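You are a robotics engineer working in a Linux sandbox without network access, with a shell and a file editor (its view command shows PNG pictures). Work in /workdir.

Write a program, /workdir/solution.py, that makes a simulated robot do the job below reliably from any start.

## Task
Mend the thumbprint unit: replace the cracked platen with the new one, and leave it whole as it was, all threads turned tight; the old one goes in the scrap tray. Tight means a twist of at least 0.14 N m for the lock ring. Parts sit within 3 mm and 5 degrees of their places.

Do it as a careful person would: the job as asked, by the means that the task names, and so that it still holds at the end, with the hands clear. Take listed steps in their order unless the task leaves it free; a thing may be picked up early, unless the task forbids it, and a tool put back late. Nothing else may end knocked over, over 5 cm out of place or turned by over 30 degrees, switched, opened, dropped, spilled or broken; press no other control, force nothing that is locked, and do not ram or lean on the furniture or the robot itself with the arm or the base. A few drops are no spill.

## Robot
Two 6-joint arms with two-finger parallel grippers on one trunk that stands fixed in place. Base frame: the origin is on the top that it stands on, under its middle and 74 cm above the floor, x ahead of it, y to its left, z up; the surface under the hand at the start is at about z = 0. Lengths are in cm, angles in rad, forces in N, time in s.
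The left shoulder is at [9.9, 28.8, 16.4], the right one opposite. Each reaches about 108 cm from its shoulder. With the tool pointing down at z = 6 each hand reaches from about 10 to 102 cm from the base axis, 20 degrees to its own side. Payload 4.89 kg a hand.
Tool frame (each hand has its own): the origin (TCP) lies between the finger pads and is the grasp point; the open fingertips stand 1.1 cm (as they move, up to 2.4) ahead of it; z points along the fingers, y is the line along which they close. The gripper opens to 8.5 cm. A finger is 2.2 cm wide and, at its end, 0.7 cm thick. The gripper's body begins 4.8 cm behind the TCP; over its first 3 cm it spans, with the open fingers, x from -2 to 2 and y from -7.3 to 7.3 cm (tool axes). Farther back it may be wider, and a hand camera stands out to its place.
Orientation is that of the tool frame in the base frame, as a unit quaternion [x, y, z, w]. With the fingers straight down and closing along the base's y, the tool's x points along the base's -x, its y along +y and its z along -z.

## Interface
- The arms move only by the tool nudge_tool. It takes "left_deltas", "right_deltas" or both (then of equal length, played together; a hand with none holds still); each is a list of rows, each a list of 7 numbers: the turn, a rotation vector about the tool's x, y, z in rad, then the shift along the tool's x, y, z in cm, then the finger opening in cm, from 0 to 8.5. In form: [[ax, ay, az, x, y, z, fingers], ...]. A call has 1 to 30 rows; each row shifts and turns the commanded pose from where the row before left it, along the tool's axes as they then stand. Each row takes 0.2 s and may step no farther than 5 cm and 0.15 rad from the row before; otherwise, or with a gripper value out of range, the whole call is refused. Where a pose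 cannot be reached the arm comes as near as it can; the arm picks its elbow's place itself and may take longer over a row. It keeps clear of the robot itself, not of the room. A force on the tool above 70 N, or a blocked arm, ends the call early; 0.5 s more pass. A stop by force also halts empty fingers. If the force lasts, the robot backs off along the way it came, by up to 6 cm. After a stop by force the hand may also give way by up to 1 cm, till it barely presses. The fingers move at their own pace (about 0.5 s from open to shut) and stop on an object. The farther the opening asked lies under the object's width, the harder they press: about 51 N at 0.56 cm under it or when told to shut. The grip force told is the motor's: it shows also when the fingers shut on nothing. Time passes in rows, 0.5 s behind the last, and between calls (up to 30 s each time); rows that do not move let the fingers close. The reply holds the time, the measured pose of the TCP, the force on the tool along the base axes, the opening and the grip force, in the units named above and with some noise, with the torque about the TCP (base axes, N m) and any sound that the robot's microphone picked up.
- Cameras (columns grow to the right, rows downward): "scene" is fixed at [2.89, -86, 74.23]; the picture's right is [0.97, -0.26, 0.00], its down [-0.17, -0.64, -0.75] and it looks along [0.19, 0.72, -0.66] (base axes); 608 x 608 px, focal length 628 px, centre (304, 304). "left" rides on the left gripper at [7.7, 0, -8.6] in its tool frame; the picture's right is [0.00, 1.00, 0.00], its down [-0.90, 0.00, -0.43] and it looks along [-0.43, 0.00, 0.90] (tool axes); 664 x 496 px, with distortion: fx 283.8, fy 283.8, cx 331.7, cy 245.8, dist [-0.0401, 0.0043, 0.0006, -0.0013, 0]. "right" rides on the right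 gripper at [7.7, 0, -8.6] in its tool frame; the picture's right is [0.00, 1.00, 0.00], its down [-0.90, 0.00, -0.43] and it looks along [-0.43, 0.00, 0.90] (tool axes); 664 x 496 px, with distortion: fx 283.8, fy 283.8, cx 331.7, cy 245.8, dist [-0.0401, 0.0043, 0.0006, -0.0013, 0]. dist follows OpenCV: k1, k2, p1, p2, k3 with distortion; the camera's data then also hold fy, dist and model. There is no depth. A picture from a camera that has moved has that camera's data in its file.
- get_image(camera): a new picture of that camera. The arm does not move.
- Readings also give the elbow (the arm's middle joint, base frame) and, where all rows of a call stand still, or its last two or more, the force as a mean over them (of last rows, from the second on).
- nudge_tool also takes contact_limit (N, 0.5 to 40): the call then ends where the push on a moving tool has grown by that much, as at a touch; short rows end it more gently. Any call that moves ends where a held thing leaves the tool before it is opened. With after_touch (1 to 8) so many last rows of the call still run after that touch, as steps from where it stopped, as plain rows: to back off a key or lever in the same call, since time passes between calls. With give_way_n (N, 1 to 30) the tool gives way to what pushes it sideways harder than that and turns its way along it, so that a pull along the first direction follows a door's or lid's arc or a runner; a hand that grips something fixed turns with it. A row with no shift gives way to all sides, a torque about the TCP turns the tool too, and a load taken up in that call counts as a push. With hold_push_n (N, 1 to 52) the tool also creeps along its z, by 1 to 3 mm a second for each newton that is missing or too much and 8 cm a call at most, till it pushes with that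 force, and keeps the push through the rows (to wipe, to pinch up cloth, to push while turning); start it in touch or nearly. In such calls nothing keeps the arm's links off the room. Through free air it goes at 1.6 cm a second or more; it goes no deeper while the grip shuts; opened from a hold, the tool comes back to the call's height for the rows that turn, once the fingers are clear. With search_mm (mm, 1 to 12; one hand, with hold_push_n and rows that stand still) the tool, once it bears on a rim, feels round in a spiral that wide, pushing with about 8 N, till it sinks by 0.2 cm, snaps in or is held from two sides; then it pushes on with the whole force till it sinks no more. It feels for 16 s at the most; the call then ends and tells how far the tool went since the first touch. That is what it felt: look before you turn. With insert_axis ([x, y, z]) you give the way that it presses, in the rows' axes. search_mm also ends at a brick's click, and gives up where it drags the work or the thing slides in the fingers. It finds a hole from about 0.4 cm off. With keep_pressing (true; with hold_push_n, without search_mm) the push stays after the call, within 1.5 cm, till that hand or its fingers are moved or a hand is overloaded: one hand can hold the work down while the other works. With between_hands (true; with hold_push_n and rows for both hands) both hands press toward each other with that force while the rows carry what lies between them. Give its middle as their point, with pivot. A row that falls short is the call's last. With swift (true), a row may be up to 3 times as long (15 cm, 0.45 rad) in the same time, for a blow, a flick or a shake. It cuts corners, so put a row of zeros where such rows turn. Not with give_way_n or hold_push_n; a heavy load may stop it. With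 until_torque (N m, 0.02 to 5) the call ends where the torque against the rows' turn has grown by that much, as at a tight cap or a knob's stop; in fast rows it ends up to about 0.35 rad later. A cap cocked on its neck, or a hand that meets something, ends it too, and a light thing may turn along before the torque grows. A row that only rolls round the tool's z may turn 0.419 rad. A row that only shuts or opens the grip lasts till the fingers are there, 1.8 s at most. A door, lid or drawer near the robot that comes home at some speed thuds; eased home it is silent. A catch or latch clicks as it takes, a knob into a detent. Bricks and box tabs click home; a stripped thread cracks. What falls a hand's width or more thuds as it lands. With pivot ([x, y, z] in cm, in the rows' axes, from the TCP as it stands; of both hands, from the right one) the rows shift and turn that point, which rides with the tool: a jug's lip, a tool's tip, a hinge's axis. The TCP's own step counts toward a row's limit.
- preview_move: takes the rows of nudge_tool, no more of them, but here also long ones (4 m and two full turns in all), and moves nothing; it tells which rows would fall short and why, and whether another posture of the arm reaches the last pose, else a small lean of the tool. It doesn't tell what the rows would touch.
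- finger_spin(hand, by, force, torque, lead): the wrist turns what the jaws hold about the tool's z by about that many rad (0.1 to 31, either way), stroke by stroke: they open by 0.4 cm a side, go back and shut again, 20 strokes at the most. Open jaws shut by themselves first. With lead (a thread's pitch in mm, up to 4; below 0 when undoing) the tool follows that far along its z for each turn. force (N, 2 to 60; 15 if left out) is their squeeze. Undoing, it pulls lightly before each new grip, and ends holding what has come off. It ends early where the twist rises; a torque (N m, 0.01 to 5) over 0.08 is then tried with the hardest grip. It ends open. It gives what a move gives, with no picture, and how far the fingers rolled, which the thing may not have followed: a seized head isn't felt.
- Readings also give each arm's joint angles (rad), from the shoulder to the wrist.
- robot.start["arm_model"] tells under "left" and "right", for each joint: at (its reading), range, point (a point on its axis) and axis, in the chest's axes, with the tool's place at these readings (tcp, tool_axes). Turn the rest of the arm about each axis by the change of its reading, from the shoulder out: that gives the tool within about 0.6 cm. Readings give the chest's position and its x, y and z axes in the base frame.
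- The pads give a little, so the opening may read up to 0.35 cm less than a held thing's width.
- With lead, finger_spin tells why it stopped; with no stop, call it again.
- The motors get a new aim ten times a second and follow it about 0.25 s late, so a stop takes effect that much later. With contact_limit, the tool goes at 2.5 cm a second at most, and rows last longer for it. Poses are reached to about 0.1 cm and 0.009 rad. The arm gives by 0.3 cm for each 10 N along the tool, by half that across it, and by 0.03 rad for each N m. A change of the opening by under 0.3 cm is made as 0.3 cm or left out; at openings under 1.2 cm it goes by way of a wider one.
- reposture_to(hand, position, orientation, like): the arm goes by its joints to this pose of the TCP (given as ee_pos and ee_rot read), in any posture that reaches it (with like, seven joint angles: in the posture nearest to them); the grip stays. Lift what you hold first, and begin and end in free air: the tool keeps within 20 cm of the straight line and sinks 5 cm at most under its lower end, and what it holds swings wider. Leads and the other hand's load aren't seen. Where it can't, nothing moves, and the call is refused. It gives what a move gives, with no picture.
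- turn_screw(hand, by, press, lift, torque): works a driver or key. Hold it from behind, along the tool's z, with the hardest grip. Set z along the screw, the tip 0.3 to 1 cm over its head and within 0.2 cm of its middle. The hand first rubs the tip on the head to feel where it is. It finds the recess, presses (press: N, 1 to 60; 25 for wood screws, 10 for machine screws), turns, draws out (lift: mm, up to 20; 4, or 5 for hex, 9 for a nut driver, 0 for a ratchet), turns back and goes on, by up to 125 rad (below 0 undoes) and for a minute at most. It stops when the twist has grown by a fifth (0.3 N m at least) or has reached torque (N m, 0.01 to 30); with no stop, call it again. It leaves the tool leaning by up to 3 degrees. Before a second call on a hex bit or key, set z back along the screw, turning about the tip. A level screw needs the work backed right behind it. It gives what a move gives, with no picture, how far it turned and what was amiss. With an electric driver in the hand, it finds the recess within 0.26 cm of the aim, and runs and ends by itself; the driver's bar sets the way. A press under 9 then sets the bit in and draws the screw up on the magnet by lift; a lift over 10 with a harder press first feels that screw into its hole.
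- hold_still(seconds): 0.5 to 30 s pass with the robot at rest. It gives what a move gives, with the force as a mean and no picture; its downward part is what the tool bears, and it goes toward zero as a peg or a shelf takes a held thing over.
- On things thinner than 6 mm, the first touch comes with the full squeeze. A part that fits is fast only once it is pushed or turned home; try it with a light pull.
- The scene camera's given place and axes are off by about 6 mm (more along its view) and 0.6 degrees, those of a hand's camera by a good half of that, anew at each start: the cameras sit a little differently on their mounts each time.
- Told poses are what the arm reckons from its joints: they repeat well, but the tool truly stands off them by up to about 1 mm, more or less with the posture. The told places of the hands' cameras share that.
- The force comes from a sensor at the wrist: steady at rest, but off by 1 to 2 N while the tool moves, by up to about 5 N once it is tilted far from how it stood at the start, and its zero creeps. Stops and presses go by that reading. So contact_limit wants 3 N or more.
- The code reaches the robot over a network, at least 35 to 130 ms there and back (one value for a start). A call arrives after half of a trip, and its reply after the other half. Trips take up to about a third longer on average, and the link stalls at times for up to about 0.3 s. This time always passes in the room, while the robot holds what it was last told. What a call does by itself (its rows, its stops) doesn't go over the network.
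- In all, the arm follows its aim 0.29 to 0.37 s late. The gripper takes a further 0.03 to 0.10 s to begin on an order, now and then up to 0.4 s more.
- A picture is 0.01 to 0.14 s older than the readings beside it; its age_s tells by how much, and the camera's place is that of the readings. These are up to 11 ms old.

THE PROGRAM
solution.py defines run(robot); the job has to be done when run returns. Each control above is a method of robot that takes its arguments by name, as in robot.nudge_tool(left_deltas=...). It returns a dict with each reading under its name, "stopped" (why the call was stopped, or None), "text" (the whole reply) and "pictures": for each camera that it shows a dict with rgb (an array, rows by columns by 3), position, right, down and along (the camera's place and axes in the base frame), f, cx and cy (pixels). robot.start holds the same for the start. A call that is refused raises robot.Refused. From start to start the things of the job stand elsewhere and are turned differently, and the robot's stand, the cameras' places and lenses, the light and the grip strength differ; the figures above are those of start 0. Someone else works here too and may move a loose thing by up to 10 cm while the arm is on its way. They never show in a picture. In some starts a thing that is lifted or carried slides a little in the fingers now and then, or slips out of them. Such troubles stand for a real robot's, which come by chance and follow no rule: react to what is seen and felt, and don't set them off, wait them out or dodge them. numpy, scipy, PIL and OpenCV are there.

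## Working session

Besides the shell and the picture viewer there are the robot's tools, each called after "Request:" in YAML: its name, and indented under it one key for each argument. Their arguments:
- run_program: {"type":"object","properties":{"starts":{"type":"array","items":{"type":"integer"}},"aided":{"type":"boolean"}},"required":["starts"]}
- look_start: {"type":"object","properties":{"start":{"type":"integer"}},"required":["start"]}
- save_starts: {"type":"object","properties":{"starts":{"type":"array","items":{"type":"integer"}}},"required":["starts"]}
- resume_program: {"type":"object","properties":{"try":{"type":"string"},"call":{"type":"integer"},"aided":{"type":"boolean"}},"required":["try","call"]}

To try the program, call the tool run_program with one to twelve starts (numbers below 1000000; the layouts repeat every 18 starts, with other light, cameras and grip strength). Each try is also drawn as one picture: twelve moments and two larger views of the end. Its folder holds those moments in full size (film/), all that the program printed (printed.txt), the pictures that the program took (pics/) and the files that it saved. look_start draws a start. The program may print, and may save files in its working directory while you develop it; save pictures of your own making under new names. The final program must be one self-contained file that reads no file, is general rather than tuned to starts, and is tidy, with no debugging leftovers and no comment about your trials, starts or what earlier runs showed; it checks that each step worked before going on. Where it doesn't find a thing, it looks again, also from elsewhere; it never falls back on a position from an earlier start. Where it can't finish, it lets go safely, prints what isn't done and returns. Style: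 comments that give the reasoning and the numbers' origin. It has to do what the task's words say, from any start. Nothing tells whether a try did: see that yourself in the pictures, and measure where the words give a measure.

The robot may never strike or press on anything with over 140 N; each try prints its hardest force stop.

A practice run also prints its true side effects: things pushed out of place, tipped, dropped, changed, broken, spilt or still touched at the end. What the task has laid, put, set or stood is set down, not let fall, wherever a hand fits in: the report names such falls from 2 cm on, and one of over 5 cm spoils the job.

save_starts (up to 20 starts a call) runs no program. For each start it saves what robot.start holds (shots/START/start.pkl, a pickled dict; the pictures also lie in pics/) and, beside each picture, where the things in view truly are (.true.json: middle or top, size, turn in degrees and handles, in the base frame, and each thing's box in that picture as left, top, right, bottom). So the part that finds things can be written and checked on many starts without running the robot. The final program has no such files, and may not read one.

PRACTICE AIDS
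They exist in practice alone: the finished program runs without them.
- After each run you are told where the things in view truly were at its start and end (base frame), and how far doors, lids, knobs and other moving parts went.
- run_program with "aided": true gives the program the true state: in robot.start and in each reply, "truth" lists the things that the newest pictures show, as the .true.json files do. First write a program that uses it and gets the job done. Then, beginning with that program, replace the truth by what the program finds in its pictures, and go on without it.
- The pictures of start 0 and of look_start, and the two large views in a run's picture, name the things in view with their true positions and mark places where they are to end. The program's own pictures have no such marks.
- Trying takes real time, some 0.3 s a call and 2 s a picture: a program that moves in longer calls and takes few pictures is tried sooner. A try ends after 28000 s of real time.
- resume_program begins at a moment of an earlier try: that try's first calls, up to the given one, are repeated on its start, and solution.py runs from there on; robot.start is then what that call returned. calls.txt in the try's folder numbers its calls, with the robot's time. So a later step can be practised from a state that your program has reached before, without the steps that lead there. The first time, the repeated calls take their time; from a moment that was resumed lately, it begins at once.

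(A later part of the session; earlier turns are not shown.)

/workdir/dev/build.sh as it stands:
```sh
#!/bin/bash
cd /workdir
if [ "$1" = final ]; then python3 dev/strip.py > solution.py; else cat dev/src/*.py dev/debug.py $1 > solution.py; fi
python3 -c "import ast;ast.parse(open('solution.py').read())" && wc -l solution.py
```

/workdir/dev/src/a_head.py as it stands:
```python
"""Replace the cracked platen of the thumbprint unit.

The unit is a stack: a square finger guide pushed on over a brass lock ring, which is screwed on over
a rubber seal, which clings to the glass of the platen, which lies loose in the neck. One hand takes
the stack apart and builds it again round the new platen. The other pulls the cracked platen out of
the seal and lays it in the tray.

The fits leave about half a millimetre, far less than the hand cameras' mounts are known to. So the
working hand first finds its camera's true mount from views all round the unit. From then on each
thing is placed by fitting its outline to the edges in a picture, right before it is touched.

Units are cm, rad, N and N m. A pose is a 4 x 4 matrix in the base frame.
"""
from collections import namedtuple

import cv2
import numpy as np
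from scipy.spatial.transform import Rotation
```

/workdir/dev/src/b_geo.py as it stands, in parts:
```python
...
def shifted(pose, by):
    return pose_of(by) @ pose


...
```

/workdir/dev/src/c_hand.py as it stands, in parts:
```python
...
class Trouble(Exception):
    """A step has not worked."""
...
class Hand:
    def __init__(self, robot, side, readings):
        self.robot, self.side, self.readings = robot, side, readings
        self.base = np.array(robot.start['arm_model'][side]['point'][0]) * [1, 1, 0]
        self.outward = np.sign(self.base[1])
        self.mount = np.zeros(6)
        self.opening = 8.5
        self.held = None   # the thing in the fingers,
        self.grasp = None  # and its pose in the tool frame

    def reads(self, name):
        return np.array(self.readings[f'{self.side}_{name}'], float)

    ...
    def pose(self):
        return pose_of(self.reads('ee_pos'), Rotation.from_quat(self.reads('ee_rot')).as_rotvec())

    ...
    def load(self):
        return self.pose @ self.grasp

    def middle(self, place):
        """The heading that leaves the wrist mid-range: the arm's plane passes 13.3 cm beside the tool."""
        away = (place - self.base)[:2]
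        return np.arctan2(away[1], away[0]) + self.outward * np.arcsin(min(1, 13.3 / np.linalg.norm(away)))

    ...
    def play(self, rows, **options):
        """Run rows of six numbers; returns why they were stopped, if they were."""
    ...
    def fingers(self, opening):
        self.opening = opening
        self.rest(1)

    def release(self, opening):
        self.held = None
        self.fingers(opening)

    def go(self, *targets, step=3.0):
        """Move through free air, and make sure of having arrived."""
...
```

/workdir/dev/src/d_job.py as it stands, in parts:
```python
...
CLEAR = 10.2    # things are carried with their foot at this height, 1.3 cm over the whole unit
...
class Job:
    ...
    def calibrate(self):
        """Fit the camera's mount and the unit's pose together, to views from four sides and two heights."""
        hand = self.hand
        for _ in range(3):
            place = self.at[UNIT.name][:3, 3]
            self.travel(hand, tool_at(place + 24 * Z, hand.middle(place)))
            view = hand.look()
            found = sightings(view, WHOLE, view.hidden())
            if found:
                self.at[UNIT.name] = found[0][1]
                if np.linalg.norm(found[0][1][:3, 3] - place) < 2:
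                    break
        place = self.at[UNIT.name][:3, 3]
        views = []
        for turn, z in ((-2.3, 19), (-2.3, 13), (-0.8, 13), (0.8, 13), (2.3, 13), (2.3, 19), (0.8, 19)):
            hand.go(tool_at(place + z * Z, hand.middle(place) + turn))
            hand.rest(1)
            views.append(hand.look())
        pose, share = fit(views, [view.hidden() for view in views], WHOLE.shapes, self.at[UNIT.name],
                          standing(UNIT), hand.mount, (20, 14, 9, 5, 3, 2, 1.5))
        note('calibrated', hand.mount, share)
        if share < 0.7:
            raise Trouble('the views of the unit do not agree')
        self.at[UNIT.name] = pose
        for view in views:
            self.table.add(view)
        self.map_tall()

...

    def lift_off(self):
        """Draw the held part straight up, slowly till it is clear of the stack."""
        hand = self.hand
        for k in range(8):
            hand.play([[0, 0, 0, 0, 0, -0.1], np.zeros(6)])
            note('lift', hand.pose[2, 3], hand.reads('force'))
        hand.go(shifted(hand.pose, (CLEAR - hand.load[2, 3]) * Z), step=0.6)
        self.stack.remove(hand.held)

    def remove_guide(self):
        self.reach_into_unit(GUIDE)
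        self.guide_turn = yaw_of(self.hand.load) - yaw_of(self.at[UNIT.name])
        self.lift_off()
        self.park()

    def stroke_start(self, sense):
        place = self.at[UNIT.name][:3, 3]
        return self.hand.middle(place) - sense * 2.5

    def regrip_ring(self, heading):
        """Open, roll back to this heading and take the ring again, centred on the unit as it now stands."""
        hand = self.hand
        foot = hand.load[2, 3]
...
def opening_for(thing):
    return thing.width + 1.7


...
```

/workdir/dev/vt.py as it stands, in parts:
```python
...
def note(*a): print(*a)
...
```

Request:
resume_program:
  try: "011_start0"
  call: 44
  aided: true

```text
start 0: the program ran to its end; ended at 80 s after 17 calls; force stops 0; side effects: tr guide is still touched; picture: runs/013_start0/film.png
truly, at the start (base frame, cm): thumbprint unit middle [15.6, 0.4, 3.2], turned -126.0 degrees; platen middle [24.9, -15.1, 1.6], turned -26.0 degrees; finger guide middle [15.6, 0.4, 6.9], turned -126.0 degrees; cracked platen middle [15.6, 0.4, 7.1], turned -126.0 degrees; scrap tray top [22.0, 29.0, 0.4], turned -90.0 degrees; leaflet middle [50.8, -33.1, 13.3], turned -89.0 degrees
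truly, at the end (base frame, cm): thumbprint unit middle [15.6, 0.4, 3.2], turned -126.0 degrees; platen middle [24.9, -15.1, 1.6], turned -26.0 degrees; lock ring middle [15.6, 0.4, 7.0], turned -126.0 degrees; finger guide middle [15.6, 0.4, 7.3], turned -126.0 degrees; cracked platen middle [15.6, 0.4, 7.1], turned -126.0 degrees; scrap tray top [22.0, 29.0, 0.4], turned -90.0 degrees; scrap tray middle [22.0, 29.0, 1.4], turned -90.0 degrees
grip [15.62  0.46  8.27] [-0.6 -1.   4.2] [ 0.03 -0.02  0.  ] 5.49 50.6 None []
lift [15.62  0.46  8.27] [ 1.2  2.4 -9.6] [ 0.13 -0.07  0.  ] 5.49 49.6 None []
rock0 0.01 [15.61  0.46  8.27] [  1.3   3.4 -11.7] [-0.02 -0.08  0.03] 5.49 50.2 None []
rock0 0.01 [15.65  0.42  8.64] [ 0.1 -0.5  0. ] [0.03 0.08 0.  ] 5.49 51.0 None []
rock0 0.01 [15.64  0.4   8.62] [ 0.1 -1.3  0.4] [0.02 0.09 0.  ] 5.49 50.0 None []
rock0 -0.04 [15.66  0.44  8.68] [ 0.3 -0.2  0.7] [ 0.05  0.07 -0.01] 5.49 50.5 None []
rock0 -0.01 [15.67  0.44  8.66] [-0.3 -0.4  0.5] [ 0.05 -0.04  0.  ] 5.49 50.5 None []
rock0 -0.01 [15.67  0.45  8.64] [-0.3 -0.7  0.6] [ 0.11 -0.07  0.  ] 5.49 51.0 None []
rock0 0.03 [15.65  0.42  8.63] [-0.4 -1.1  0.2] [ 0.14 -0.05  0.  ] 5.49 50.2 None []
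rock1 0.01 [15.64  0.43  8.62] [-0.8 -0.4  0.5] [ 0.09 -0.04  0.01] 5.49 50.7 None []
rock1 0.01 [15.6   0.47  8.61] [-0.5 -0.3  0. ] [0.13 0.05 0.  ] 5.49 50.5 None []
rock1 0.01 [15.6   0.45  8.6 ] [-3.4  0.3  0.6] [ 0.17  0.16 -0.01] 5.49 50.7 None []
rock1 -0.04 [15.65  0.41  8.68] [ 0.5 -0.6  0.3] [ 0.09  0.09 -0.01] 5.49 50.4 None []
rock1 -0.01 [15.66  0.41  8.68] [-0.4 -0.3  0.2] [ 0.04 -0.05  0.  ] 5.49 50.5 None []
rock1 -0.01 [15.66  0.4   8.67] [-0.2  0.1  0.5] [-0.03 -0.02  0.01] 5.49 49.8 None []
rock1 0.03 [15.64  0.41  8.65] [ 0.  -0.8  0.2] [ 0.12  0.01 -0.01] 5.49 50.9 None []
{'name': 'thumbprint unit', 'centre': [15.6, 0.4, 3.2], 'size': [13.0, 12.0, 6.3], 'yaw': -126.0, 'tilt': 0, 'foot_top_z': [0.0, 6.3]}
{'name': 'finger guide', 'centre': [15.6, 0.4, 7.3], 'size': [5.5, 5.5, 3.8], 'yaw': -126.0, 'tilt': 0, 'foot_top_z': [5.4, 9.3]}
```

```bash
cd /workdir && python3 - <<'EOF'
import re
s = open('dev/src/d_job.py').read()
a = s.index('    def lift_off(self):'); b = s.index('    def remove_guide(self):')
s = s[:a] + '''    def lift_off(self):
        """Draw the held part straight up off the stack.

        A push fit may hold more than the 18 N that the unit weighs. So the pull is kept to the 12 N that
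        4.5 mm of the arm's give make, and the part is rocked about its foot, ever wider, till it is free.
        """
        hand, thing = self.hand, self.hand.held
        hand.play([np.r_[0, 0, 0, -0.15 * Z]] * 3 + [np.zeros(6)])
        for rock, axis in [(rock, axis) for rock in (0.015, 0.03, 0.045, 0.06, 0.08) for axis in (X, Y)]:
            note('pull', thing.name, rock, hand.pose[2, 3], hand.push, hand.reads('moment'))
            if hand.push > -5:
                break
            hand.play([np.r_[sense * rock * axis, 0, 0, 0] for sense in (1, 0, -1, -1, 0, 1, 0)], pivot=[0, 0, thing.grip])
        else:
            hand.play([np.r_[0, 0, 0, 0.15 * Z]] * 3)
            hand.release(opening_for(thing))
            raise Trouble(f'the {thing.name} does not come off')
        hand.go(shifted(hand.pose, (CLEAR - hand.load[2, 3]) * Z), step=0.6)
        note('lifted', hand.push)
        self.stack.remove(thing)

''' + s[b:]
s = s.replace('''        hand = self.hand
        hand.fingers(thing.width - 0.4 if thing is SEAL else 0)''', '''        hand = self.hand
        hand.tare()
        hand.fingers(thing.width - 0.4 if thing is SEAL else 0)''')
open('dev/src/d_job.py', 'w').write(s)
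s = open('dev/src/c_hand.py').read()
s = s.replace('''    def middle(self, place):''', '''    def tare(self):
        """Take the force as it reads now for none; the sensor's zero creeps, and shifts with the tool's lean."""
        self.zero = self.reads('force')

    @property
    def push(self):
        """How hard the hand bears down; below 0 it pulls."""
        return self.reads('force')[2] - self.zero[2]

    def middle(self, place):''')
s = s.replace('''        self.opening = 8.5
''', '''        self.zero = np.zeros(3)
        self.opening = 8.5
''')
open('dev/src/c_hand.py', 'w').write(s)
EOF
dev/build.sh
```

```text
1148 solution.py
```

Request:
run_program:
  starts: [0,3,4,5]
  aided: true

```text
start 0: the program ran to its end; ended at 71 s after 57 calls; force stops 0; side effects: tr guide is still touched; picture: runs/014_start0/film.png
truly, at the start (base frame, cm): thumbprint unit middle [15.6, 0.4, 3.2], turned -126.0 degrees; platen middle [24.9, -15.1, 1.6], turned -26.0 degrees; finger guide middle [15.6, 0.4, 6.9], turned -126.0 degrees; cracked platen middle [15.6, 0.4, 7.1], turned -126.0 degrees; scrap tray top [22.0, 29.0, 0.4], turned -90.0 degrees; leaflet middle [50.8, -33.1, 13.3], turned -89.0 degrees
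truly, at the end (base frame, cm): thumbprint unit middle [15.6, 0.4, 3.2], turned -126.0 degrees; platen middle [24.9, -15.1, 1.6], turned -26.0 degrees; lock ring middle [15.6, 0.4, 7.0], turned -126.0 degrees; finger guide middle [15.6, 0.3, 12.2], turned -126.0 degrees; cracked platen middle [15.6, 0.4, 7.1], turned -126.0 degrees; scrap tray top [22.0, 29.0, 0.4], turned -90.0 degrees; scrap tray middle [22.0, 29.0, 1.4], turned -90.0 degrees
CRASH Trouble('the free spot is out of reach')
time 70.1 calls 57 pics 14

start 3: the program ran to its end; ended at 415 s after 309 calls; force stops 0; side effects: none; picture: runs/014_start3/film.png
truly, at the start (base frame, cm): thumbprint unit middle [25.0, -8.9, 3.2], turned -135.0 degrees; platen middle [26.5, -26.2, 1.6], turned -70.0 degrees; finger guide middle [25.0, -8.9, 6.9], turned -135.0 degrees; cracked platen middle [25.0, -8.9, 7.1], turned -135.0 degrees; scrap tray top [27.0, 19.0, 0.4], turned -90.0 degrees; leaflet middle [50.3, -31.5, 13.3], turned -78.0 degrees
truly, at the end (base frame, cm): thumbprint unit middle [24.9, -9.0, 3.2], turned -135.0 degrees; platen middle [24.9, -9.0, 7.1], turned -67.0 degrees; platen seal middle [25.0, -9.0, 8.4], turned 163.0 degrees; lock ring middle [25.0, -9.0, 7.7], turned 60.0 degrees; finger guide middle [36.0, 4.1, 1.9], turned -135.0 degrees; cracked platen middle [27.3, 17.7, 1.8], turned 180.0 degrees; scrap tray top [27.0, 19.0, 0.4], turned -90.0 degrees; scrap tray middle [27.0, 19.0, 1.4], turned -90.0 degrees; leaflet middle [50.3, -31.5, 13.3], turned -78.0 degrees
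CRASH Trouble('the fingers missed the lock ring')
time 414.8 calls 309 pics 52

start 4: the program ran to its end; ended at 508 s after 367 calls; force stops 0; side effects: none; picture: runs/014_start4/film.png
truly, at the start (base frame, cm): thumbprint unit middle [24.0, 1.8, 3.2], turned -72.0 degrees; platen middle [11.7, -16.5, 1.6], turned -145.0 degrees; lock ring middle [24.0, 1.8, 7.0], turned -72.0 degrees; finger guide middle [24.0, 1.8, 6.9], turned -72.0 degrees; cracked platen middle [24.0, 1.8, 7.1], turned -72.0 degrees; scrap tray top [27.0, 24.0, 0.4], turned -90.0 degrees; leaflet middle [53.1, -32.1, 13.3], turned -94.0 degrees; scrap tray middle [27.0, 24.0, 1.4], turned -90.0 degrees
truly, at the end (base frame, cm): thumbprint unit middle [23.9, 1.7, 3.2], turned -72.0 degrees; platen middle [24.0, 1.7, 7.1], turned -145.0 degrees; lock ring middle [23.9, 1.7, 7.0], turned 35.0 degrees; finger guide middle [24.0, 1.7, 7.1], turned -72.0 degrees; cracked platen middle [27.7, 22.7, 1.8], turned 180.0 degrees; scrap tray top [27.0, 24.0, 0.4], turned -90.0 degrees; scrap tray middle [27.0, 24.0, 1.4], turned -90.0 degrees; leaflet middle [53.1, -32.1, 13.3], turned -94.0 degrees
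time 508.0 calls 367 pics 66

start 5: the program ran to its end; ended at 163 s after 116 calls; force stops 0; side effects: tr ring is still touched; picture: runs/014_start5/film.png
truly, at the start (base frame, cm): thumbprint unit middle [21.6, 2.3, 3.2], turned -150.0 degrees; platen middle [21.1, -15.6, 1.6], turned 133.0 degrees; lock ring middle [21.6, 2.3, 7.0], turned -150.0 degrees; finger guide middle [21.6, 2.3, 6.9], turned -150.0 degrees; cracked platen middle [21.6, 2.3, 7.1], turned -150.0 degrees; scrap tray top [32.0, 24.0, 0.4], turned -90.0 degrees; leaflet middle [56.0, -33.8, 13.3], turned -102.0 degrees; scrap tray middle [32.0, 24.0, 1.4], turned -90.0 degrees
truly, at the end (base frame, cm): thumbprint unit middle [21.6, 2.3, 3.2], turned -150.0 degrees; platen middle [21.1, -15.6, 1.6], turned 133.0 degrees; platen seal middle [21.6, 2.3, 7.7], turned -150.0 degrees; lock ring middle [21.6, 2.3, 11.6], turned -124.0 degrees; finger guide middle [35.1, -8.0, 1.9], turned -150.0 degrees; cracked platen middle [21.6, 2.3, 7.1], turned -150.0 degrees; scrap tray top [32.0, 24.0, 0.4], turned -90.0 degrees; scrap tray middle [32.0, 24.0, 1.4], turned -90.0 degrees
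CRASH Trouble('the free spot is out of reach')
time 161.6 calls 116 pics 23
```

```bash
cd /workdir && sed -n '/STEP remove_guide/,$p' runs/014_start4/log.txt | grep -v '^ *[0-9.]* c[0-9]*   v0' | cut -c1-150 | head -190
```

```text
  47.2 c34 STEP remove_guide
  48.9 c37 unit [24.03  1.82] 107.14 1.0
  54.5 c41 held finger guide [ 0.01 -0.   -0.  ] 0.85 | free [-0.05 -0.    0.05] 1.46 0.77
  56.2 c42 pull finger guide 0.01 8.22 -11.0 [ 0.04 -0.07  0.03]
  56.2 c43    SOUND pop
  58.3 c43 pull finger guide 0.01 8.6 -0.6 [-0.06  0.07  0.01]
  61.0 c44 lifted -0.8
  64.0 c47 held finger guide [0.02 0.01 0.  ] 0.4 | free [-0.01  0.   -1.03] 0.24 0.95
  65.4 c49    STOP stopped in row 8 (right hand): the force on the tool changed by as much as was asked; the commanded pose now lies on the row's line
  67.5 c49 parked finger guide [ 30.07 -14.04   0.07]
  70.1 c51 STEP remove_ring
  76.4 c53 unit [24.    1.82] 107.24 1.0
  84.8 c60 held lock ring [-0.   -0.01  0.  ] 0.68 | free [-0.14 -0.01  0.07] 5.61 0.72
  86.2 c61 undo [ 0.   -0.04 -0.11] [-0.3  0.1 -0.1]
  87.2 c62 undo [-0.01 -0.02 -0.22] [-0.1 -0.1  0.3]
  88.3 c63 undo [-0.01  0.09 -0.23] [0.6 0.1 0.3]
  89.4 c64 undo [-0.02 -0.01 -0.2 ] [-0.2  0.1  0. ]
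  90.5 c65 undo [-0.02  0.03 -0.2 ] [ 0.2  0.1 -0.1]
  91.6 c66 undo [-0.06  0.02 -0.16] [ 0.2  0.3 -0.2]
  96.1 c67 stroke [24.03  1.8   5.72] [-0.02 -0.22  0.03] [-0.2 -0.2 -3.6]
  96.1 c68    STOP stopped in row 4 (right hand): the force on the tool changed by as much as was asked; the commanded pose now lies on the row's line
 101.9 c71 unit [24.02  1.81] 107.26 1.0
 109.3 c78 held lock ring [-0.02 -0.01  0.  ] 0.81 | free [-0.05 -0.01  0.  ] 0.59 0.83
 114.4 c79 stroke [24.04  1.82  5.86] [ 0.1   0.04 -0.01] [-0.7 -4.2  0.9]
 114.4 c80    STOP stopped in row 4 (right hand): the force on the tool changed by as much as was asked; the commanded pose now lies on the row's line
 120.4 c83 unit [24.    1.82] 107.26 1.0
 127.7 c90 held lock ring [-0.02 -0.01  0.  ] 0.84 | free [-0.05 -0.01  0.01] 0.59 0.85
 132.6 c91 stroke [24.05  1.8   6.  ] [0.06 0.   0.01] [ 3.2 -3.1 -2.5]
 132.6 c92    STOP stopped in row 5 (right hand): the force on the tool changed by as much as was asked; the commanded pose now lies on the row's line
 138.5 c95 unit [24.    1.79] 107.2 1.0
 145.7 c102 held lock ring [-0.05 -0.01  0.  ] 0.82 | free [-0.04 -0.01 -0.03] 0.44 0.84
 150.8 c103 stroke [24.07  1.79  6.1 ] [0.03 0.05 0.01] [ 0.4 -0.2 -0.6]
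 154.2 c105 pull lock ring 0.01 10.06 -1.9 [ 0.01 -0.01  0.01]
 156.3 c106 lifted -2.2
 159.3 c109 held lock ring [-0.  0. -0.] 1.0 | free [-0.03  0.    0.01] 0.81 1.0
 160.6 c111    STOP stopped in row 8 (right hand): the force on the tool changed by as much as was asked; the commanded pose now lies on the row's lin
 162.9 c111 parked lock ring [41.03  2.07  0.07]
 165.4 c113 STEP remove_seal
 168.2 c116 unit [23.96  1.76] 107.13 1.0
 173.2 c121 held seal [-0.02 -0.    0.  ] 0.85 | free [-0.02 -0.    0.03] 1.07 0.84
 175.6 c123 lift 9.85 [ 0.4  0.2 -0.1]
 176.7 c124 lift 9.99 [ 0.4  0.  -0.8]
 177.7 c125 lift 10.07 [ 0.2  0.  -0.8]
 178.8 c126 lift 10.17 [ 0.5 -0.1 -1.1]
 179.9 c127 lift 10.24 [ 0.5 -0.2 -1. ]
 182.2 c129 held seal [-0. -0. -0.] 0.84 | free [ 0.   -0.    0.01] 0.96 0.84
 182.2 c129 old 0.79
 188.6 c132 held seal [0. 0. 0.] 0.72 | free [0.   0.   0.05] 2.14 0.84
 206.2 c142 part [ 1.9  3.7 -4.1] [ 1.6 -2.5  2.4] 2.76
 207.5 c143 part [ 2.8  5.8 -5.4] [ 1.1 -5.   4. ] 2.76
 208.8 c144 part [ 2.2  5.8 -6.1] [ 1.4 -4.6  4.7] 2.76
 210.1 c145 part [ 1.1  5.1 -6.7] [ 2.6 -4.2  5.1] 2.76
 211.4 c146 part [ 1.1  5.8 -5.9] [ 2.3 -4.8  4.4] 2.76
 212.7 c147 part [ 0.8  5.5 -6.3] [ 2.6 -4.7  4.6] 2.76
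 214.0 c148 part [ 1.1  4.8 -5.9] [ 2.4 -3.7  4.2] 2.76
 215.2 c149 part [ 0.8  1.3 -1.2] [2.8 0.2 0.3] 2.76
 224.2 c154 tray [27.18 24.46  0.  ] [(np.float64(0.6619718309859155), array([27.46, 23.99]))]
 226.2 c156    STOP stopped in row 12 (left hand): the force on the tool changed by as much as was asked; the commanded pose now lies on the row's lin
 229.1 c156 scrapped [27.48 24.04  3.08]
 240.5 c163 held seal [-0. -0. -0.] 0.94 | free [ 0.02 -0.01 -0.02] 0.95 0.94
 241.8 c165    STOP stopped in row 9 (right hand): the force on the tool changed by as much as was asked; the commanded pose now lies on the row's lin
 244.1 c165 parked seal [12.02 14.05 -0.  ]
 246.7 c167 STEP fit_platen
 250.4 c170 fetch new platen [ 11.33 -16.21   0.  ] [array([ 11.71, -16.48])]
 252.0 c172 near [ 11.7  -16.48] 0.83
 263.0 c181 held new platen [ 0.05 -0.03  0.  ] 0.51 | free [ 1.19 -0.01  0.15] 25.0 0.59
 266.7 c184 held new platen [-0.02  0.02  0.  ] 0.78 | free [-0.09  0.02  0.17] 1.94 0.75
 266.7 c184 unit [23.99  1.75] 107.13 1.0
 266.7 c184 line [ 0.04  0.09 -3.39]
 272.9 c190 held new platen [-0.03 -0.01 -0.  ] 0.67 | free [-0.11 -0.    0.17] 1.1 0.72
 272.9 c190 unit [24.01  1.77] 107.09 0.99
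 272.9 c190 line [0.03 0.06 0.  ]
 278.5 c196    STOP stopped in row 14 (right hand): the force on the tool changed by as much as was asked; the commanded pose now lies on the row's li
 281.9 c196 lowered new platen [24.06  1.8   5.51] [0.1 0.1 0. ]
 284.8 c199 unit [23.99  1.76] 107.13 0.99
 284.8 c199 left new platen [-0.14 -0.02  5.59] 2.84 0.85
 284.8 c199 STEP fit_seal
 287.6 c202 fetch seal [12.02 14.05 -0.  ] [array([12.02, 14.07])]
 289.4 c204 near [11.96 13.83] 0.05
 291.2 c207 fetch seal [12.02 14.07  0.  ] [array([14.64,  8.93])]
 293.9 c210 fetch seal [14.64  8.93  0.  ] [array([14.66,  8.97])]
 295.7 c212 near [14.68  8.99] 0.99
 305.2 c221 held seal [-0.   -0.01  0.  ] 0.99 | free [-0.01 -0.01  0.02] 0.26 0.99
 308.1 c224 held seal [-0.01  0.01 -0.  ] 0.97 | free [-0.03  0.01  0.04] 0.34 0.96
 308.1 c224 unit [23.99  1.76] 107.13 1.0
 308.1 c224 line [ 0.03  0.05 -1.01]
 314.0 c230 held seal [ 0.   -0.01  0.  ] 0.94 | free [-0.03 -0.    0.05] 0.04 0.95
 314.0 c230 unit [23.98  1.76] 107.1 1.0
 314.0 c230 line [ 0.01 -0.02 -0.01]
 314.0 c231    STOP stopped in row 9 (right hand): the force on the tool changed by as much as was asked; the commanded pose now lies on the row's lin
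 316.7 c231 lowered seal [24.02  1.81  8.38] [ 0.  -0.1  0. ]
 317.8 c232 push [24.02  1.81  8.38] [-0.5 -0.5  2.5]
 318.9 c233 push [24.03  1.81  8.31] [-0.2 -0.8  5.9]
 319.9 c234 push [24.02  1.8   8.2 ] [0.1 1.  6.5]
 321.0 c235 push [24.01  1.82  8.07] [ 0.  -0.3  7.4]
 322.1 c236 push [24.05  1.82  7.97] [-0.2 -0.1  7.4]
 323.2 c237 push [24.05  1.79  7.79] [0.3 1.1 7.7]
 324.3 c238 push [24.07  1.81  7.7 ] [-0.4 -0.2  7.7]
 325.4 c239 push [24.1   1.81  7.54] [-0.1  1.4  7.4]
 326.4 c240 push [24.05  1.82  7.33] [-0.6 -0.5  7.6]
 327.5 c241 push [24.05  1.82  7.28] [-0.7  0.9  9.5]
 331.6 c245 unit [23.98  1.75] 107.11 1.0
 331.6 c245 left seal [ 0.03 -0.08  7.3 ] 0.51 0.82
 331.6 c245 STEP fit_ring
 334.4 c248 fetch lock ring [41.03  2.07  0.  ] [array([40.97,  2.03])]
 336.0 c250 near [40.97  2.01] 0.96
 346.8 c259 held lock ring [ 0.   -0.01  0.  ] 1.0 | free [-0.03 -0.01  0.01] 1.18 1.0
 350.8 c262 held lock ring [ 0.03 -0.    0.  ] 0.75 | free [-0.09  0.    0.09] 0.94 0.81
 350.8 c262 unit [23.97  1.77] 107.16 1.0
 350.8 c262 line [-0.01  0.14 -1.13]
 356.7 c268 held lock ring [ 0. -0.  0.] 0.75 | free [-0.16  0.    0.12] 1.19 0.79
 356.7 c268 unit [23.98  1.76] 107.13 1.0
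 356.7 c268 line [-0.01 -0.02 -0.02]
 362.4 c274    STOP stopped in row 28 (right hand): the force on the tool changed by as much as was asked; the commanded pose now lies on the row's li
 368.4 c274 lowered lock ring [23.96  1.78  6.04] [ 0.5  1.1 -3.5]
 377.7 c277 screw 33 [23.97  1.75  5.92] [-0.09  0.    0.06] [-0.4  3.   1.5] None
 382.7 c280 unit [23.97  1.77] 107.23 1.0
 389.9 c287 held lock ring [ 0.02 -0.    0.  ] 0.87 | free [-0.03 -0.    0.04] 0.51 0.87
 399.4 c290 screw 33 [23.98  1.72  5.78] [-0.13  0.01  0.07] [-0.3 -0.1  2.7] None
 404.0 c293 unit [23.96  1.75] 107.2 1.0
 411.3 c300 held lock ring [ 0.04 -0.01 -0.  ] 0.85 | free [-0.02 -0.01  0.06] 0.27 0.86
 420.8 c303 screw 33 [23.97  1.7   5.67] [0.   0.28 0.07] [ 1.  -0.1  2.5] None
 425.3 c306 unit [23.97  1.73] 107.14 1.0
 432.6 c313 held lock ring [ 0.03 -0.01 -0.  ] 0.87 | free [-0.01 -0.01  0.04] 0.26 0.85
 434.1 c315    STOP stopped in row 27 (right hand): the torque grew by the amount asked; the commanded pose is now the measured one
 440.0 c315 screw 33 [23.96  1.71  5.58] [-0.09 -0.08 -0.12] [-0.7  0.7 -0.3] stopped in row 27 (right hand): the torque grew by the amount asked; the
 443.0 c318 unit [23.94  1.71] 107.15 0.94
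 449.1 c324 held lock ring [ 0.01 -0.02  0.  ] 0.51 | free [-0.58  0.03  0.49] 3.99 0.52
 452.0 c326 tighten 1.36 [-0.1   0.03  0.21] [-1.6 -2.4 10.2]
 453.3 c327 tighten 1.33 [-0.12  0.01  0.25] [-1.8 -2.3  9.8]
 454.6 c328 tighten 1.29 [-0.11  0.04  0.26] [-1.5 -2.4 10.2]
 455.9 c329 tighten 1.25 [-0.11  0.03  0.29] [-1.5 -2.3 10. ]
 459.9 c333 unit [23.94  1.68] 107.1 0.82
 459.9 c333 left lock ring [-0.02 -0.02  5.55] 0.87 0.66
 459.9 c333 STEP fit_guide
 462.8 c336 fetch finger guide [ 30.07 -14.04   0.  ] [array([ 30.  , -14.06])]
 464.8 c338 near [ 30.01 -14.06] 1.0
 470.8 c342 held finger guide [ 0.03 -0.01 -0.  ] 0.97 | free [ 0.02 -0.01  0.01] 0.06 0.97
 474.3 c345 held finger guide [-0.01 -0.    0.  ] 0.87 | free [ 0.   -0.    0.01] 0.38 0.87
 474.3 c345 unit [23.94  1.72] 107.08 1.0
 474.3 c345 line [ 0.03  0.01 -0.99]
 480.0 c351 held finger guide [ 0. -0.  0.] 0.9 | free [ 0.01 -0.    0.  ] 0.38 0.9
 480.0 c351 unit [23.94  1.72] 107.05 1.0
 480.0 c351 line [ 0.    0.   -0.03]
 488.1 c354    STOP stopped in row 5 (right hand): the force on the tool changed by as much as was asked; the commanded pose now lies on the row's lin
 489.6 c354 lowered finger guide [23.94  1.78  5.11] [0.1 0.7 0.3]
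 490.7 c355 push [23.96  1.79  5.11] [0.3 0.6 2.4]
 491.8 c356 push [23.97  1.79  5.1 ] [-0.2 -0.4  5. ]
 492.9 c357 push [23.99  1.8   5.1 ] [-0.7 -1.2  7.5]
 494.0 c358 push [24.    1.8   5.09] [-1.2 -1.9 10.5]
 495.1 c359 push [23.98  1.81  5.09] [ 0.  -3.8 15.4]
 496.1 c360 push [24.    1.81  5.08] [-2.4 -3.9 18.3]
 497.2 c361 push [23.99  1.81  5.08] [-0.3 -2.3 20.2]
 498.4 c362 push [24.    1.81  5.07] [-3.3 -4.6 23.5]
 503.0 c366 unit [23.97  1.72] 107.04 1.0
 503.0 c366 left finger guide [ 0.02 -0.03  5.05] 1.16 0.94
```

```bash
cd /workdir && sed -n '/STEP remove_guide/,/STEP remove_ring/p' runs/014_start3/log.txt | grep -v '^ *[0-9.]* c[0-9]*   v0' | cut -c1-130; grep -h 'undo\|pull' runs/014_start[035]/log.txt | cut -c1-100;  sed -n '/STEP fit_seal/,$p' runs/014_start3/log.txt | grep -v '^  File\|^    ' | cut -c1-200 | tail -42
```

```text
  52.0 c34 STEP remove_guide
  55.4 c37 unit [24.98 -8.85] 44.55 1.0
  66.9 c46 held finger guide [-0.04  0.    0.  ] 0.87 | free [-0.06  0.    0.01] 0.86 0.84
  68.8 c47 pull finger guide 0.01 8.27 -11.5 [ 0.01 -0.09 -0.01]
  68.8 c48    SOUND pop
  71.0 c48 pull finger guide 0.01 8.69 -0.7 [ 0.01 -0.14 -0.01]
  73.5 c49 lifted -1.0
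  76.8 c52 held finger guide [ 0. -0. -0.] 0.94 | free [ 0.02 -0.   -0.01] 0.33 0.95
  78.3 c54    STOP stopped in row 9 (right hand): the force on the tool changed by as much as was asked; the commanded pose now li
  80.8 c54 parked finger guide [35.98  4.06  0.01]
  83.5 c56 STEP remove_ring
  65.2 c47 pull finger guide 0.01 8.22 -10.5 [ 0.17 -0.06  0.01]
  67.3 c48 pull finger guide 0.01 8.59 -0.4 [-0.01  0.   -0.01]
  68.8 c47 pull finger guide 0.01 8.27 -11.5 [ 0.01 -0.09 -0.01]
  71.0 c48 pull finger guide 0.01 8.69 -0.7 [ 0.01 -0.14 -0.01]
 101.7 c68 undo [ 0.04 -0.1  -0.25] [-0.9  0.   0.2]
 102.8 c69 undo [ 0.   -0.12 -0.25] [-0.9  0.1  0.3]
 104.0 c70 undo [ 0.   -0.04 -0.21] [-0.4  0.1  0.1]
 105.1 c71 undo [-0.02 -0.06 -0.2 ] [-0.5  0.2  0.6]
 106.3 c72 undo [-0.04 -0.05 -0.16] [-0.3  0.4  0.5]
 107.4 c73 undo [ 0.03 -0.09 -0.13] [-0.7 -0.1  0.2]
 171.9 c112 pull lock ring 0.01 10.08 -1.5 [ 0.03 -0.1  -0.02]
  57.5 c42 pull finger guide 0.01 8.23 -12.6 [ 0.05 -0.11 -0.01]
  59.6 c43 pull finger guide 0.01 8.69 -1.0 [ 0.    0.03 -0.01]
  90.6 c63 undo [-0.01 -0.04 -0.26] [-1.4 -0.7  2. ]
  91.7 c64 undo [-0.01 -0.06 -0.26] [-1.5 -0.7  2.4]
  92.8 c65 undo [-0.03 -0.06 -0.23] [-1.5 -0.6  2.3]
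  93.9 c66 undo [ 0.04 -0.04 -0.21] [-1.4 -0.9  2.5]
  95.0 c67 undo [-0.04 -0.07 -0.18] [-1.5 -0.8  2.5]
  96.2 c68 undo [-0.05 -0.05 -0.16] [-1.3 -0.6  2.3]
 159.5 c107 pull lock ring 0.01 10.11 -1.7 [ 0.   -0.09 -0.02]
 342.5 c256   v044 r [24.92 -8.42 11.83] 1.57 unit24.9,-9.0,0.0/y-135 plat24.9,-9.0,5.5 seal24.9,-9.0,9.1 ring17.0,6.0,0.0 guid36.0,4.1,0.0/y-135 old27.3,17.7,-0.2/t90 tray27.0,19.0,0.0
 342.5 c256 held seal [ 0. -0.  0.] 0.94 | free [ 0. -0.  0.] 0.02 0.93
 342.5 c256 unit [24.89 -8.94] 44.55 1.0
 342.5 c256 line [-0.01  0.01  0.02]
 344.0 c258    STOP stopped in row 7 (right hand): the force on the tool changed by as much as was asked; the commanded pose now lies on the row's line, as far along as the tool got
 346.0 c258 lowered seal [24.9  -8.96  8.58] [0.  0.2 0.1]
 347.2 c259 push [24.9  -8.96  8.58] [-0.5 -0.4  2.4]
 348.4 c260 push [24.92 -8.97  8.48] [0.  1.6 5.1]
 349.5 c261 push [24.91 -8.98  8.41] [-0.3  1.3  5.6]
 350.7 c262 push [24.92 -9.    8.37] [-0.9  1.1 10. ]
 351.8 c263 push [24.95 -9.03  8.3 ] [-0.9  0.5 11.6]
 353.0 c264 push [24.94 -9.04  8.14] [-1.3  0.4 11.9]
 354.1 c265 push [24.94 -9.1   7.93] [-1.   1.5  9.8]
 355.3 c266 push [24.95 -9.1   7.76] [-1.   1.1  9.6]
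 356.5 c267 push [24.95 -9.13  7.76] [-0.9  2.5 12.4]
 357.6 c268 push [24.97 -9.15  7.67] [-1.2  3.1 13.1]
 361.8 c272   v045 r [24.95 -8.59 13.06] 1.57 unit24.9,-9.0,0.0/y-135 plat24.9,-9.0,5.5 seal25.0,-9.1,8.0/t4 ring17.0,6.0,0.0 guid36.0,4.1,0.0/y-135 old27.3,17.7,-0.2/t90 tray27.0,19.0,0.0
 361.8 c272 unit [24.89 -8.91] 44.5 1.0
 361.8 c272 left seal [-0.01 -0.11  8.1 ] 4.48 1.0
 361.8 c272 STEP fit_ring
 364.8 c275   v046 r [16.97  5.95 13.93] 1.38 unit24.9,-9.0,0.0/y-135 plat24.9,-9.0,5.5 seal25.0,-9.1,8.0/t4 ring17.0,6.0,0.0 guid36.0,4.1,0.0/y-135 old27.3,17.7,-0.2/t90 tray27.0,19.0,0.0
 364.8 c275 fetch lock ring [16.98  5.99 -0.  ] [array([17.02,  5.97])]
 366.5 c277   v047 r [17.01  5.99  6.22] 1.37 unit24.9,-9.0,0.0/y-135 plat24.9,-9.0,5.5 ring17.0,6.0,0.0 guid36.0,4.1,0.0/y-135 old27.3,17.7,-0.2/t90 tray27.0,19.0,0.0
 366.5 c277 near [17.01  5.97] 0.91
 372.4 c281   v048 r [16.99  5.96  2.99] 1.38 unit24.9,-9.0,0.0/y-135 plat24.9,-9.0,5.5 ring17.0,6.0,0.0 guid36.0,4.1,0.0/y-135 old27.3,17.7,-0.2/t90 tray27.0,19.0,0.0
 372.4 c281 held lock ring [ 0.01 -0.01  0.  ] 0.9 | free [-0.02 -0.01  0.  ] 0.96 0.93
 377.4 c284   v049 r [24.95 -8.87 13.27] 3.2 unit24.9,-9.0,0.0/y-135 plat24.9,-9.0,5.5 seal25.0,-9.1,8.0/t4 ring24.9,-8.9,10.3 guid36.0,4.1,0.0/y-135 old27.3,17.7,-0.2/t90 tray27.0,19.0,0.0
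 377.4 c284 held lock ring [0.03 0.   0.  ] 0.79 | free [-0.07  0.    0.08] 0.74 0.84
 377.4 c284 unit [24.91 -8.93] 44.63 0.85
 377.4 c284 line [ 0.01 -0.06 -1.18]
 383.7 c290   v050 r [24.92 -8.88 12.07] 3.2 unit24.9,-9.0,0.0/y-135 plat24.9,-9.0,5.5 seal25.0,-9.1,8.0/t4 ring24.9,-8.9,9.1/t1 guid36.0,4.1,0.0/y-135 old27.3,17.7,-0.2/t90 tray27.0,19.0,0.0
 383.7 c290 held lock ring [-0.  0.  0.] 0.89 | free [-0.07  0.    0.05] 0.87 0.97
 383.7 c290 unit [24.91 -8.94] 44.58 0.85
 383.7 c290 line [ 0.04 -0.05  0.02]
 389.8 c296    STOP stopped in row 5 (right hand): the force on the tool changed by as much as was asked; the commanded pose now lies on the row's line, as far along as the tool got
 391.4 c296 lowered lock ring [24.91 -8.95  8.81] [0.2 0.2 0. ]
 400.9 c299 screw 33 [24.95 -8.96  8.55] [-0.07 -0.01  0.02] [ 0.   0.3 -1.8] None
 405.7 c302   v051 r [25.   -8.9  11.52] 3.19 unit24.9,-9.0,0.0/y-135 plat24.9,-8.9,5.5 seal25.0,-9.0,8.0/t1 ring25.0,-8.9,6.3/t1 guid36.0,4.1,0.0/y-135 old27.3,17.7,-0.2/t90 tray27.0,19.0,0.0
 405.7 c302 unit [24.93 -8.93] 44.59 0.85
 414.8 c309 CRASH Traceback (most recent call last):
<run_path>.Trouble: the fingers missed the lock ring
```

View /workdir/runs/014_start4/film.png

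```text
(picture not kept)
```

```bash
cd /workdir && cat > dev/x1.py <<'EOF'

def run(robot):
    def show(tag, r):
        print(tag, np.round(r['right_ee_pos'], 2), np.round(r['right_force'], 1), r['right_finger_gap'], (r.get('stopped') or '')[:40], [r[k] for k in r if 'sound' in k])
    def do(tag, rows, g, **kw):
        r = robot.nudge_tool(right_deltas=[row + [g] for row in rows], **kw); show(tag, r); return r
    Z0 = [0]*6
    do('narrow', [Z0, Z0], 3.0)
    r = do('touch', [[0,0,0,0,0,0.15]]*20, 3.0, contact_limit=4)
    for k in range(11):
        r = do('push', [[0,0,0,0,0,0.15], Z0], 3.0)
    r = do('back', [[0,0,0,0,0,-0.5]]*5+[Z0], 3.0)
    r = do('touch', [[0,0,0,0,0,0.15]]*20, 3.0, contact_limit=4)
    g = robot.get_image(camera='right')
    for t in g.get('truth') or []:
        if t['name'] in ('thumbprint unit', 'finger guide'): print(t)
EOF
cat dev/src/a_head.py dev/x1.py > solution.py; tail -5 runs/014_start4/calls.txt
```

```text
363 500.3 s nudge_tool
364 502.0 s nudge_tool
365 503.0 s nudge_tool
366 503.1 s get_image
367 508.0 s nudge_tool
```

Request:
resume_program:
  try: "014_start4"
  call: 366
  aided: true

```text
start 4: the program ran to its end; ended at 524 s after 16 calls; force stops 0; side effects: tr guide is still touched; picture: runs/015_start4/film.png
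truly, at the start (base frame, cm): thumbprint unit middle [24.0, 1.8, 3.2], turned -72.0 degrees; platen middle [11.7, -16.5, 1.6], turned -145.0 degrees; lock ring middle [24.0, 1.8, 7.0], turned -72.0 degrees; finger guide middle [24.0, 1.8, 6.9], turned -72.0 degrees; cracked platen middle [24.0, 1.8, 7.1], turned -72.0 degrees; scrap tray top [27.0, 24.0, 0.4], turned -90.0 degrees; leaflet middle [53.1, -32.1, 13.3], turned -94.0 degrees; scrap tray middle [27.0, 24.0, 1.4], turned -90.0 degrees
truly, at the end (base frame, cm): thumbprint unit middle [24.0, 1.7, 3.2], turned -72.0 degrees; platen middle [24.0, 1.7, 7.1], turned -145.0 degrees; lock ring middle [24.0, 1.7, 7.0], turned 35.0 degrees; finger guide middle [24.0, 1.7, 6.9], turned -72.0 degrees; cracked platen middle [27.7, 22.7, 1.8], turned 180.0 degrees; scrap tray top [27.0, 24.0, 0.4], turned -90.0 degrees; scrap tray middle [27.0, 24.0, 1.4], turned -90.0 degrees; leaflet middle [53.1, -32.1, 13.3], turned -94.0 degrees
narrow [23.98  1.79 13.  ] [-0.1  1.  -0.9] 2.96  []
touch [23.97  1.81 11.37] [-0.2  0.6  0.2] 2.96 stopped in row 14 (right hand): the forc []
push [23.97  1.81 11.36] [-0.3  0.3  2.1] 2.96  []
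push [23.98  1.82 11.34] [-1.1 -0.8  7.1] 3.0  []
push [23.99  1.83 11.33] [-1.6 -1.5 10. ] 3.0  []
push [24.    1.84 11.32] [-1.9 -1.9 12.6] 3.04  []
push [24.02  1.79 11.29] [-2.2 -0.7 17.2] 3.04  []
push [24.01  1.81 11.28] [-2.4 -1.9 20.4] 3.08  []
push [24.    1.82 11.26] [-1.5 -2.2 24.6] 3.08  []
push [23.98  1.79 11.2 ] [-3.2 -6.2 26.4] 2.84  []
push [23.98  1.79 11.2 ] [-5.7 -6.6 31.1] 2.84  []
push [23.98  1.79 11.19] [-6.1 -7.1 33.6] 2.84  []
push [24.    1.8  11.18] [-6.6 -8.  38.7] 2.88  []
back [24.    1.79 12.12] [ 0.   0.7 -0.6] 3.04 stopped in row 6 (right hand): the held  []
touch [24.01  1.78 11.23] [-0.6  1.2  0.2] 3.04 stopped in row 8 (right hand): the force []
{'name': 'thumbprint unit', 'centre': [24.0, 1.7, 3.2], 'size': [13.0, 12.0, 6.3], 'yaw': -72.0, 'tilt': 0, 'foot_top_z': [0.0, 6.3]}
{'name': 'finger guide', 'centre': [24.0, 1.7, 6.9], 'size': [5.5, 5.5, 3.8], 'yaw': -72.0, 'tilt': 0, 'foot_top_z': [5.0, 8.9]}
```

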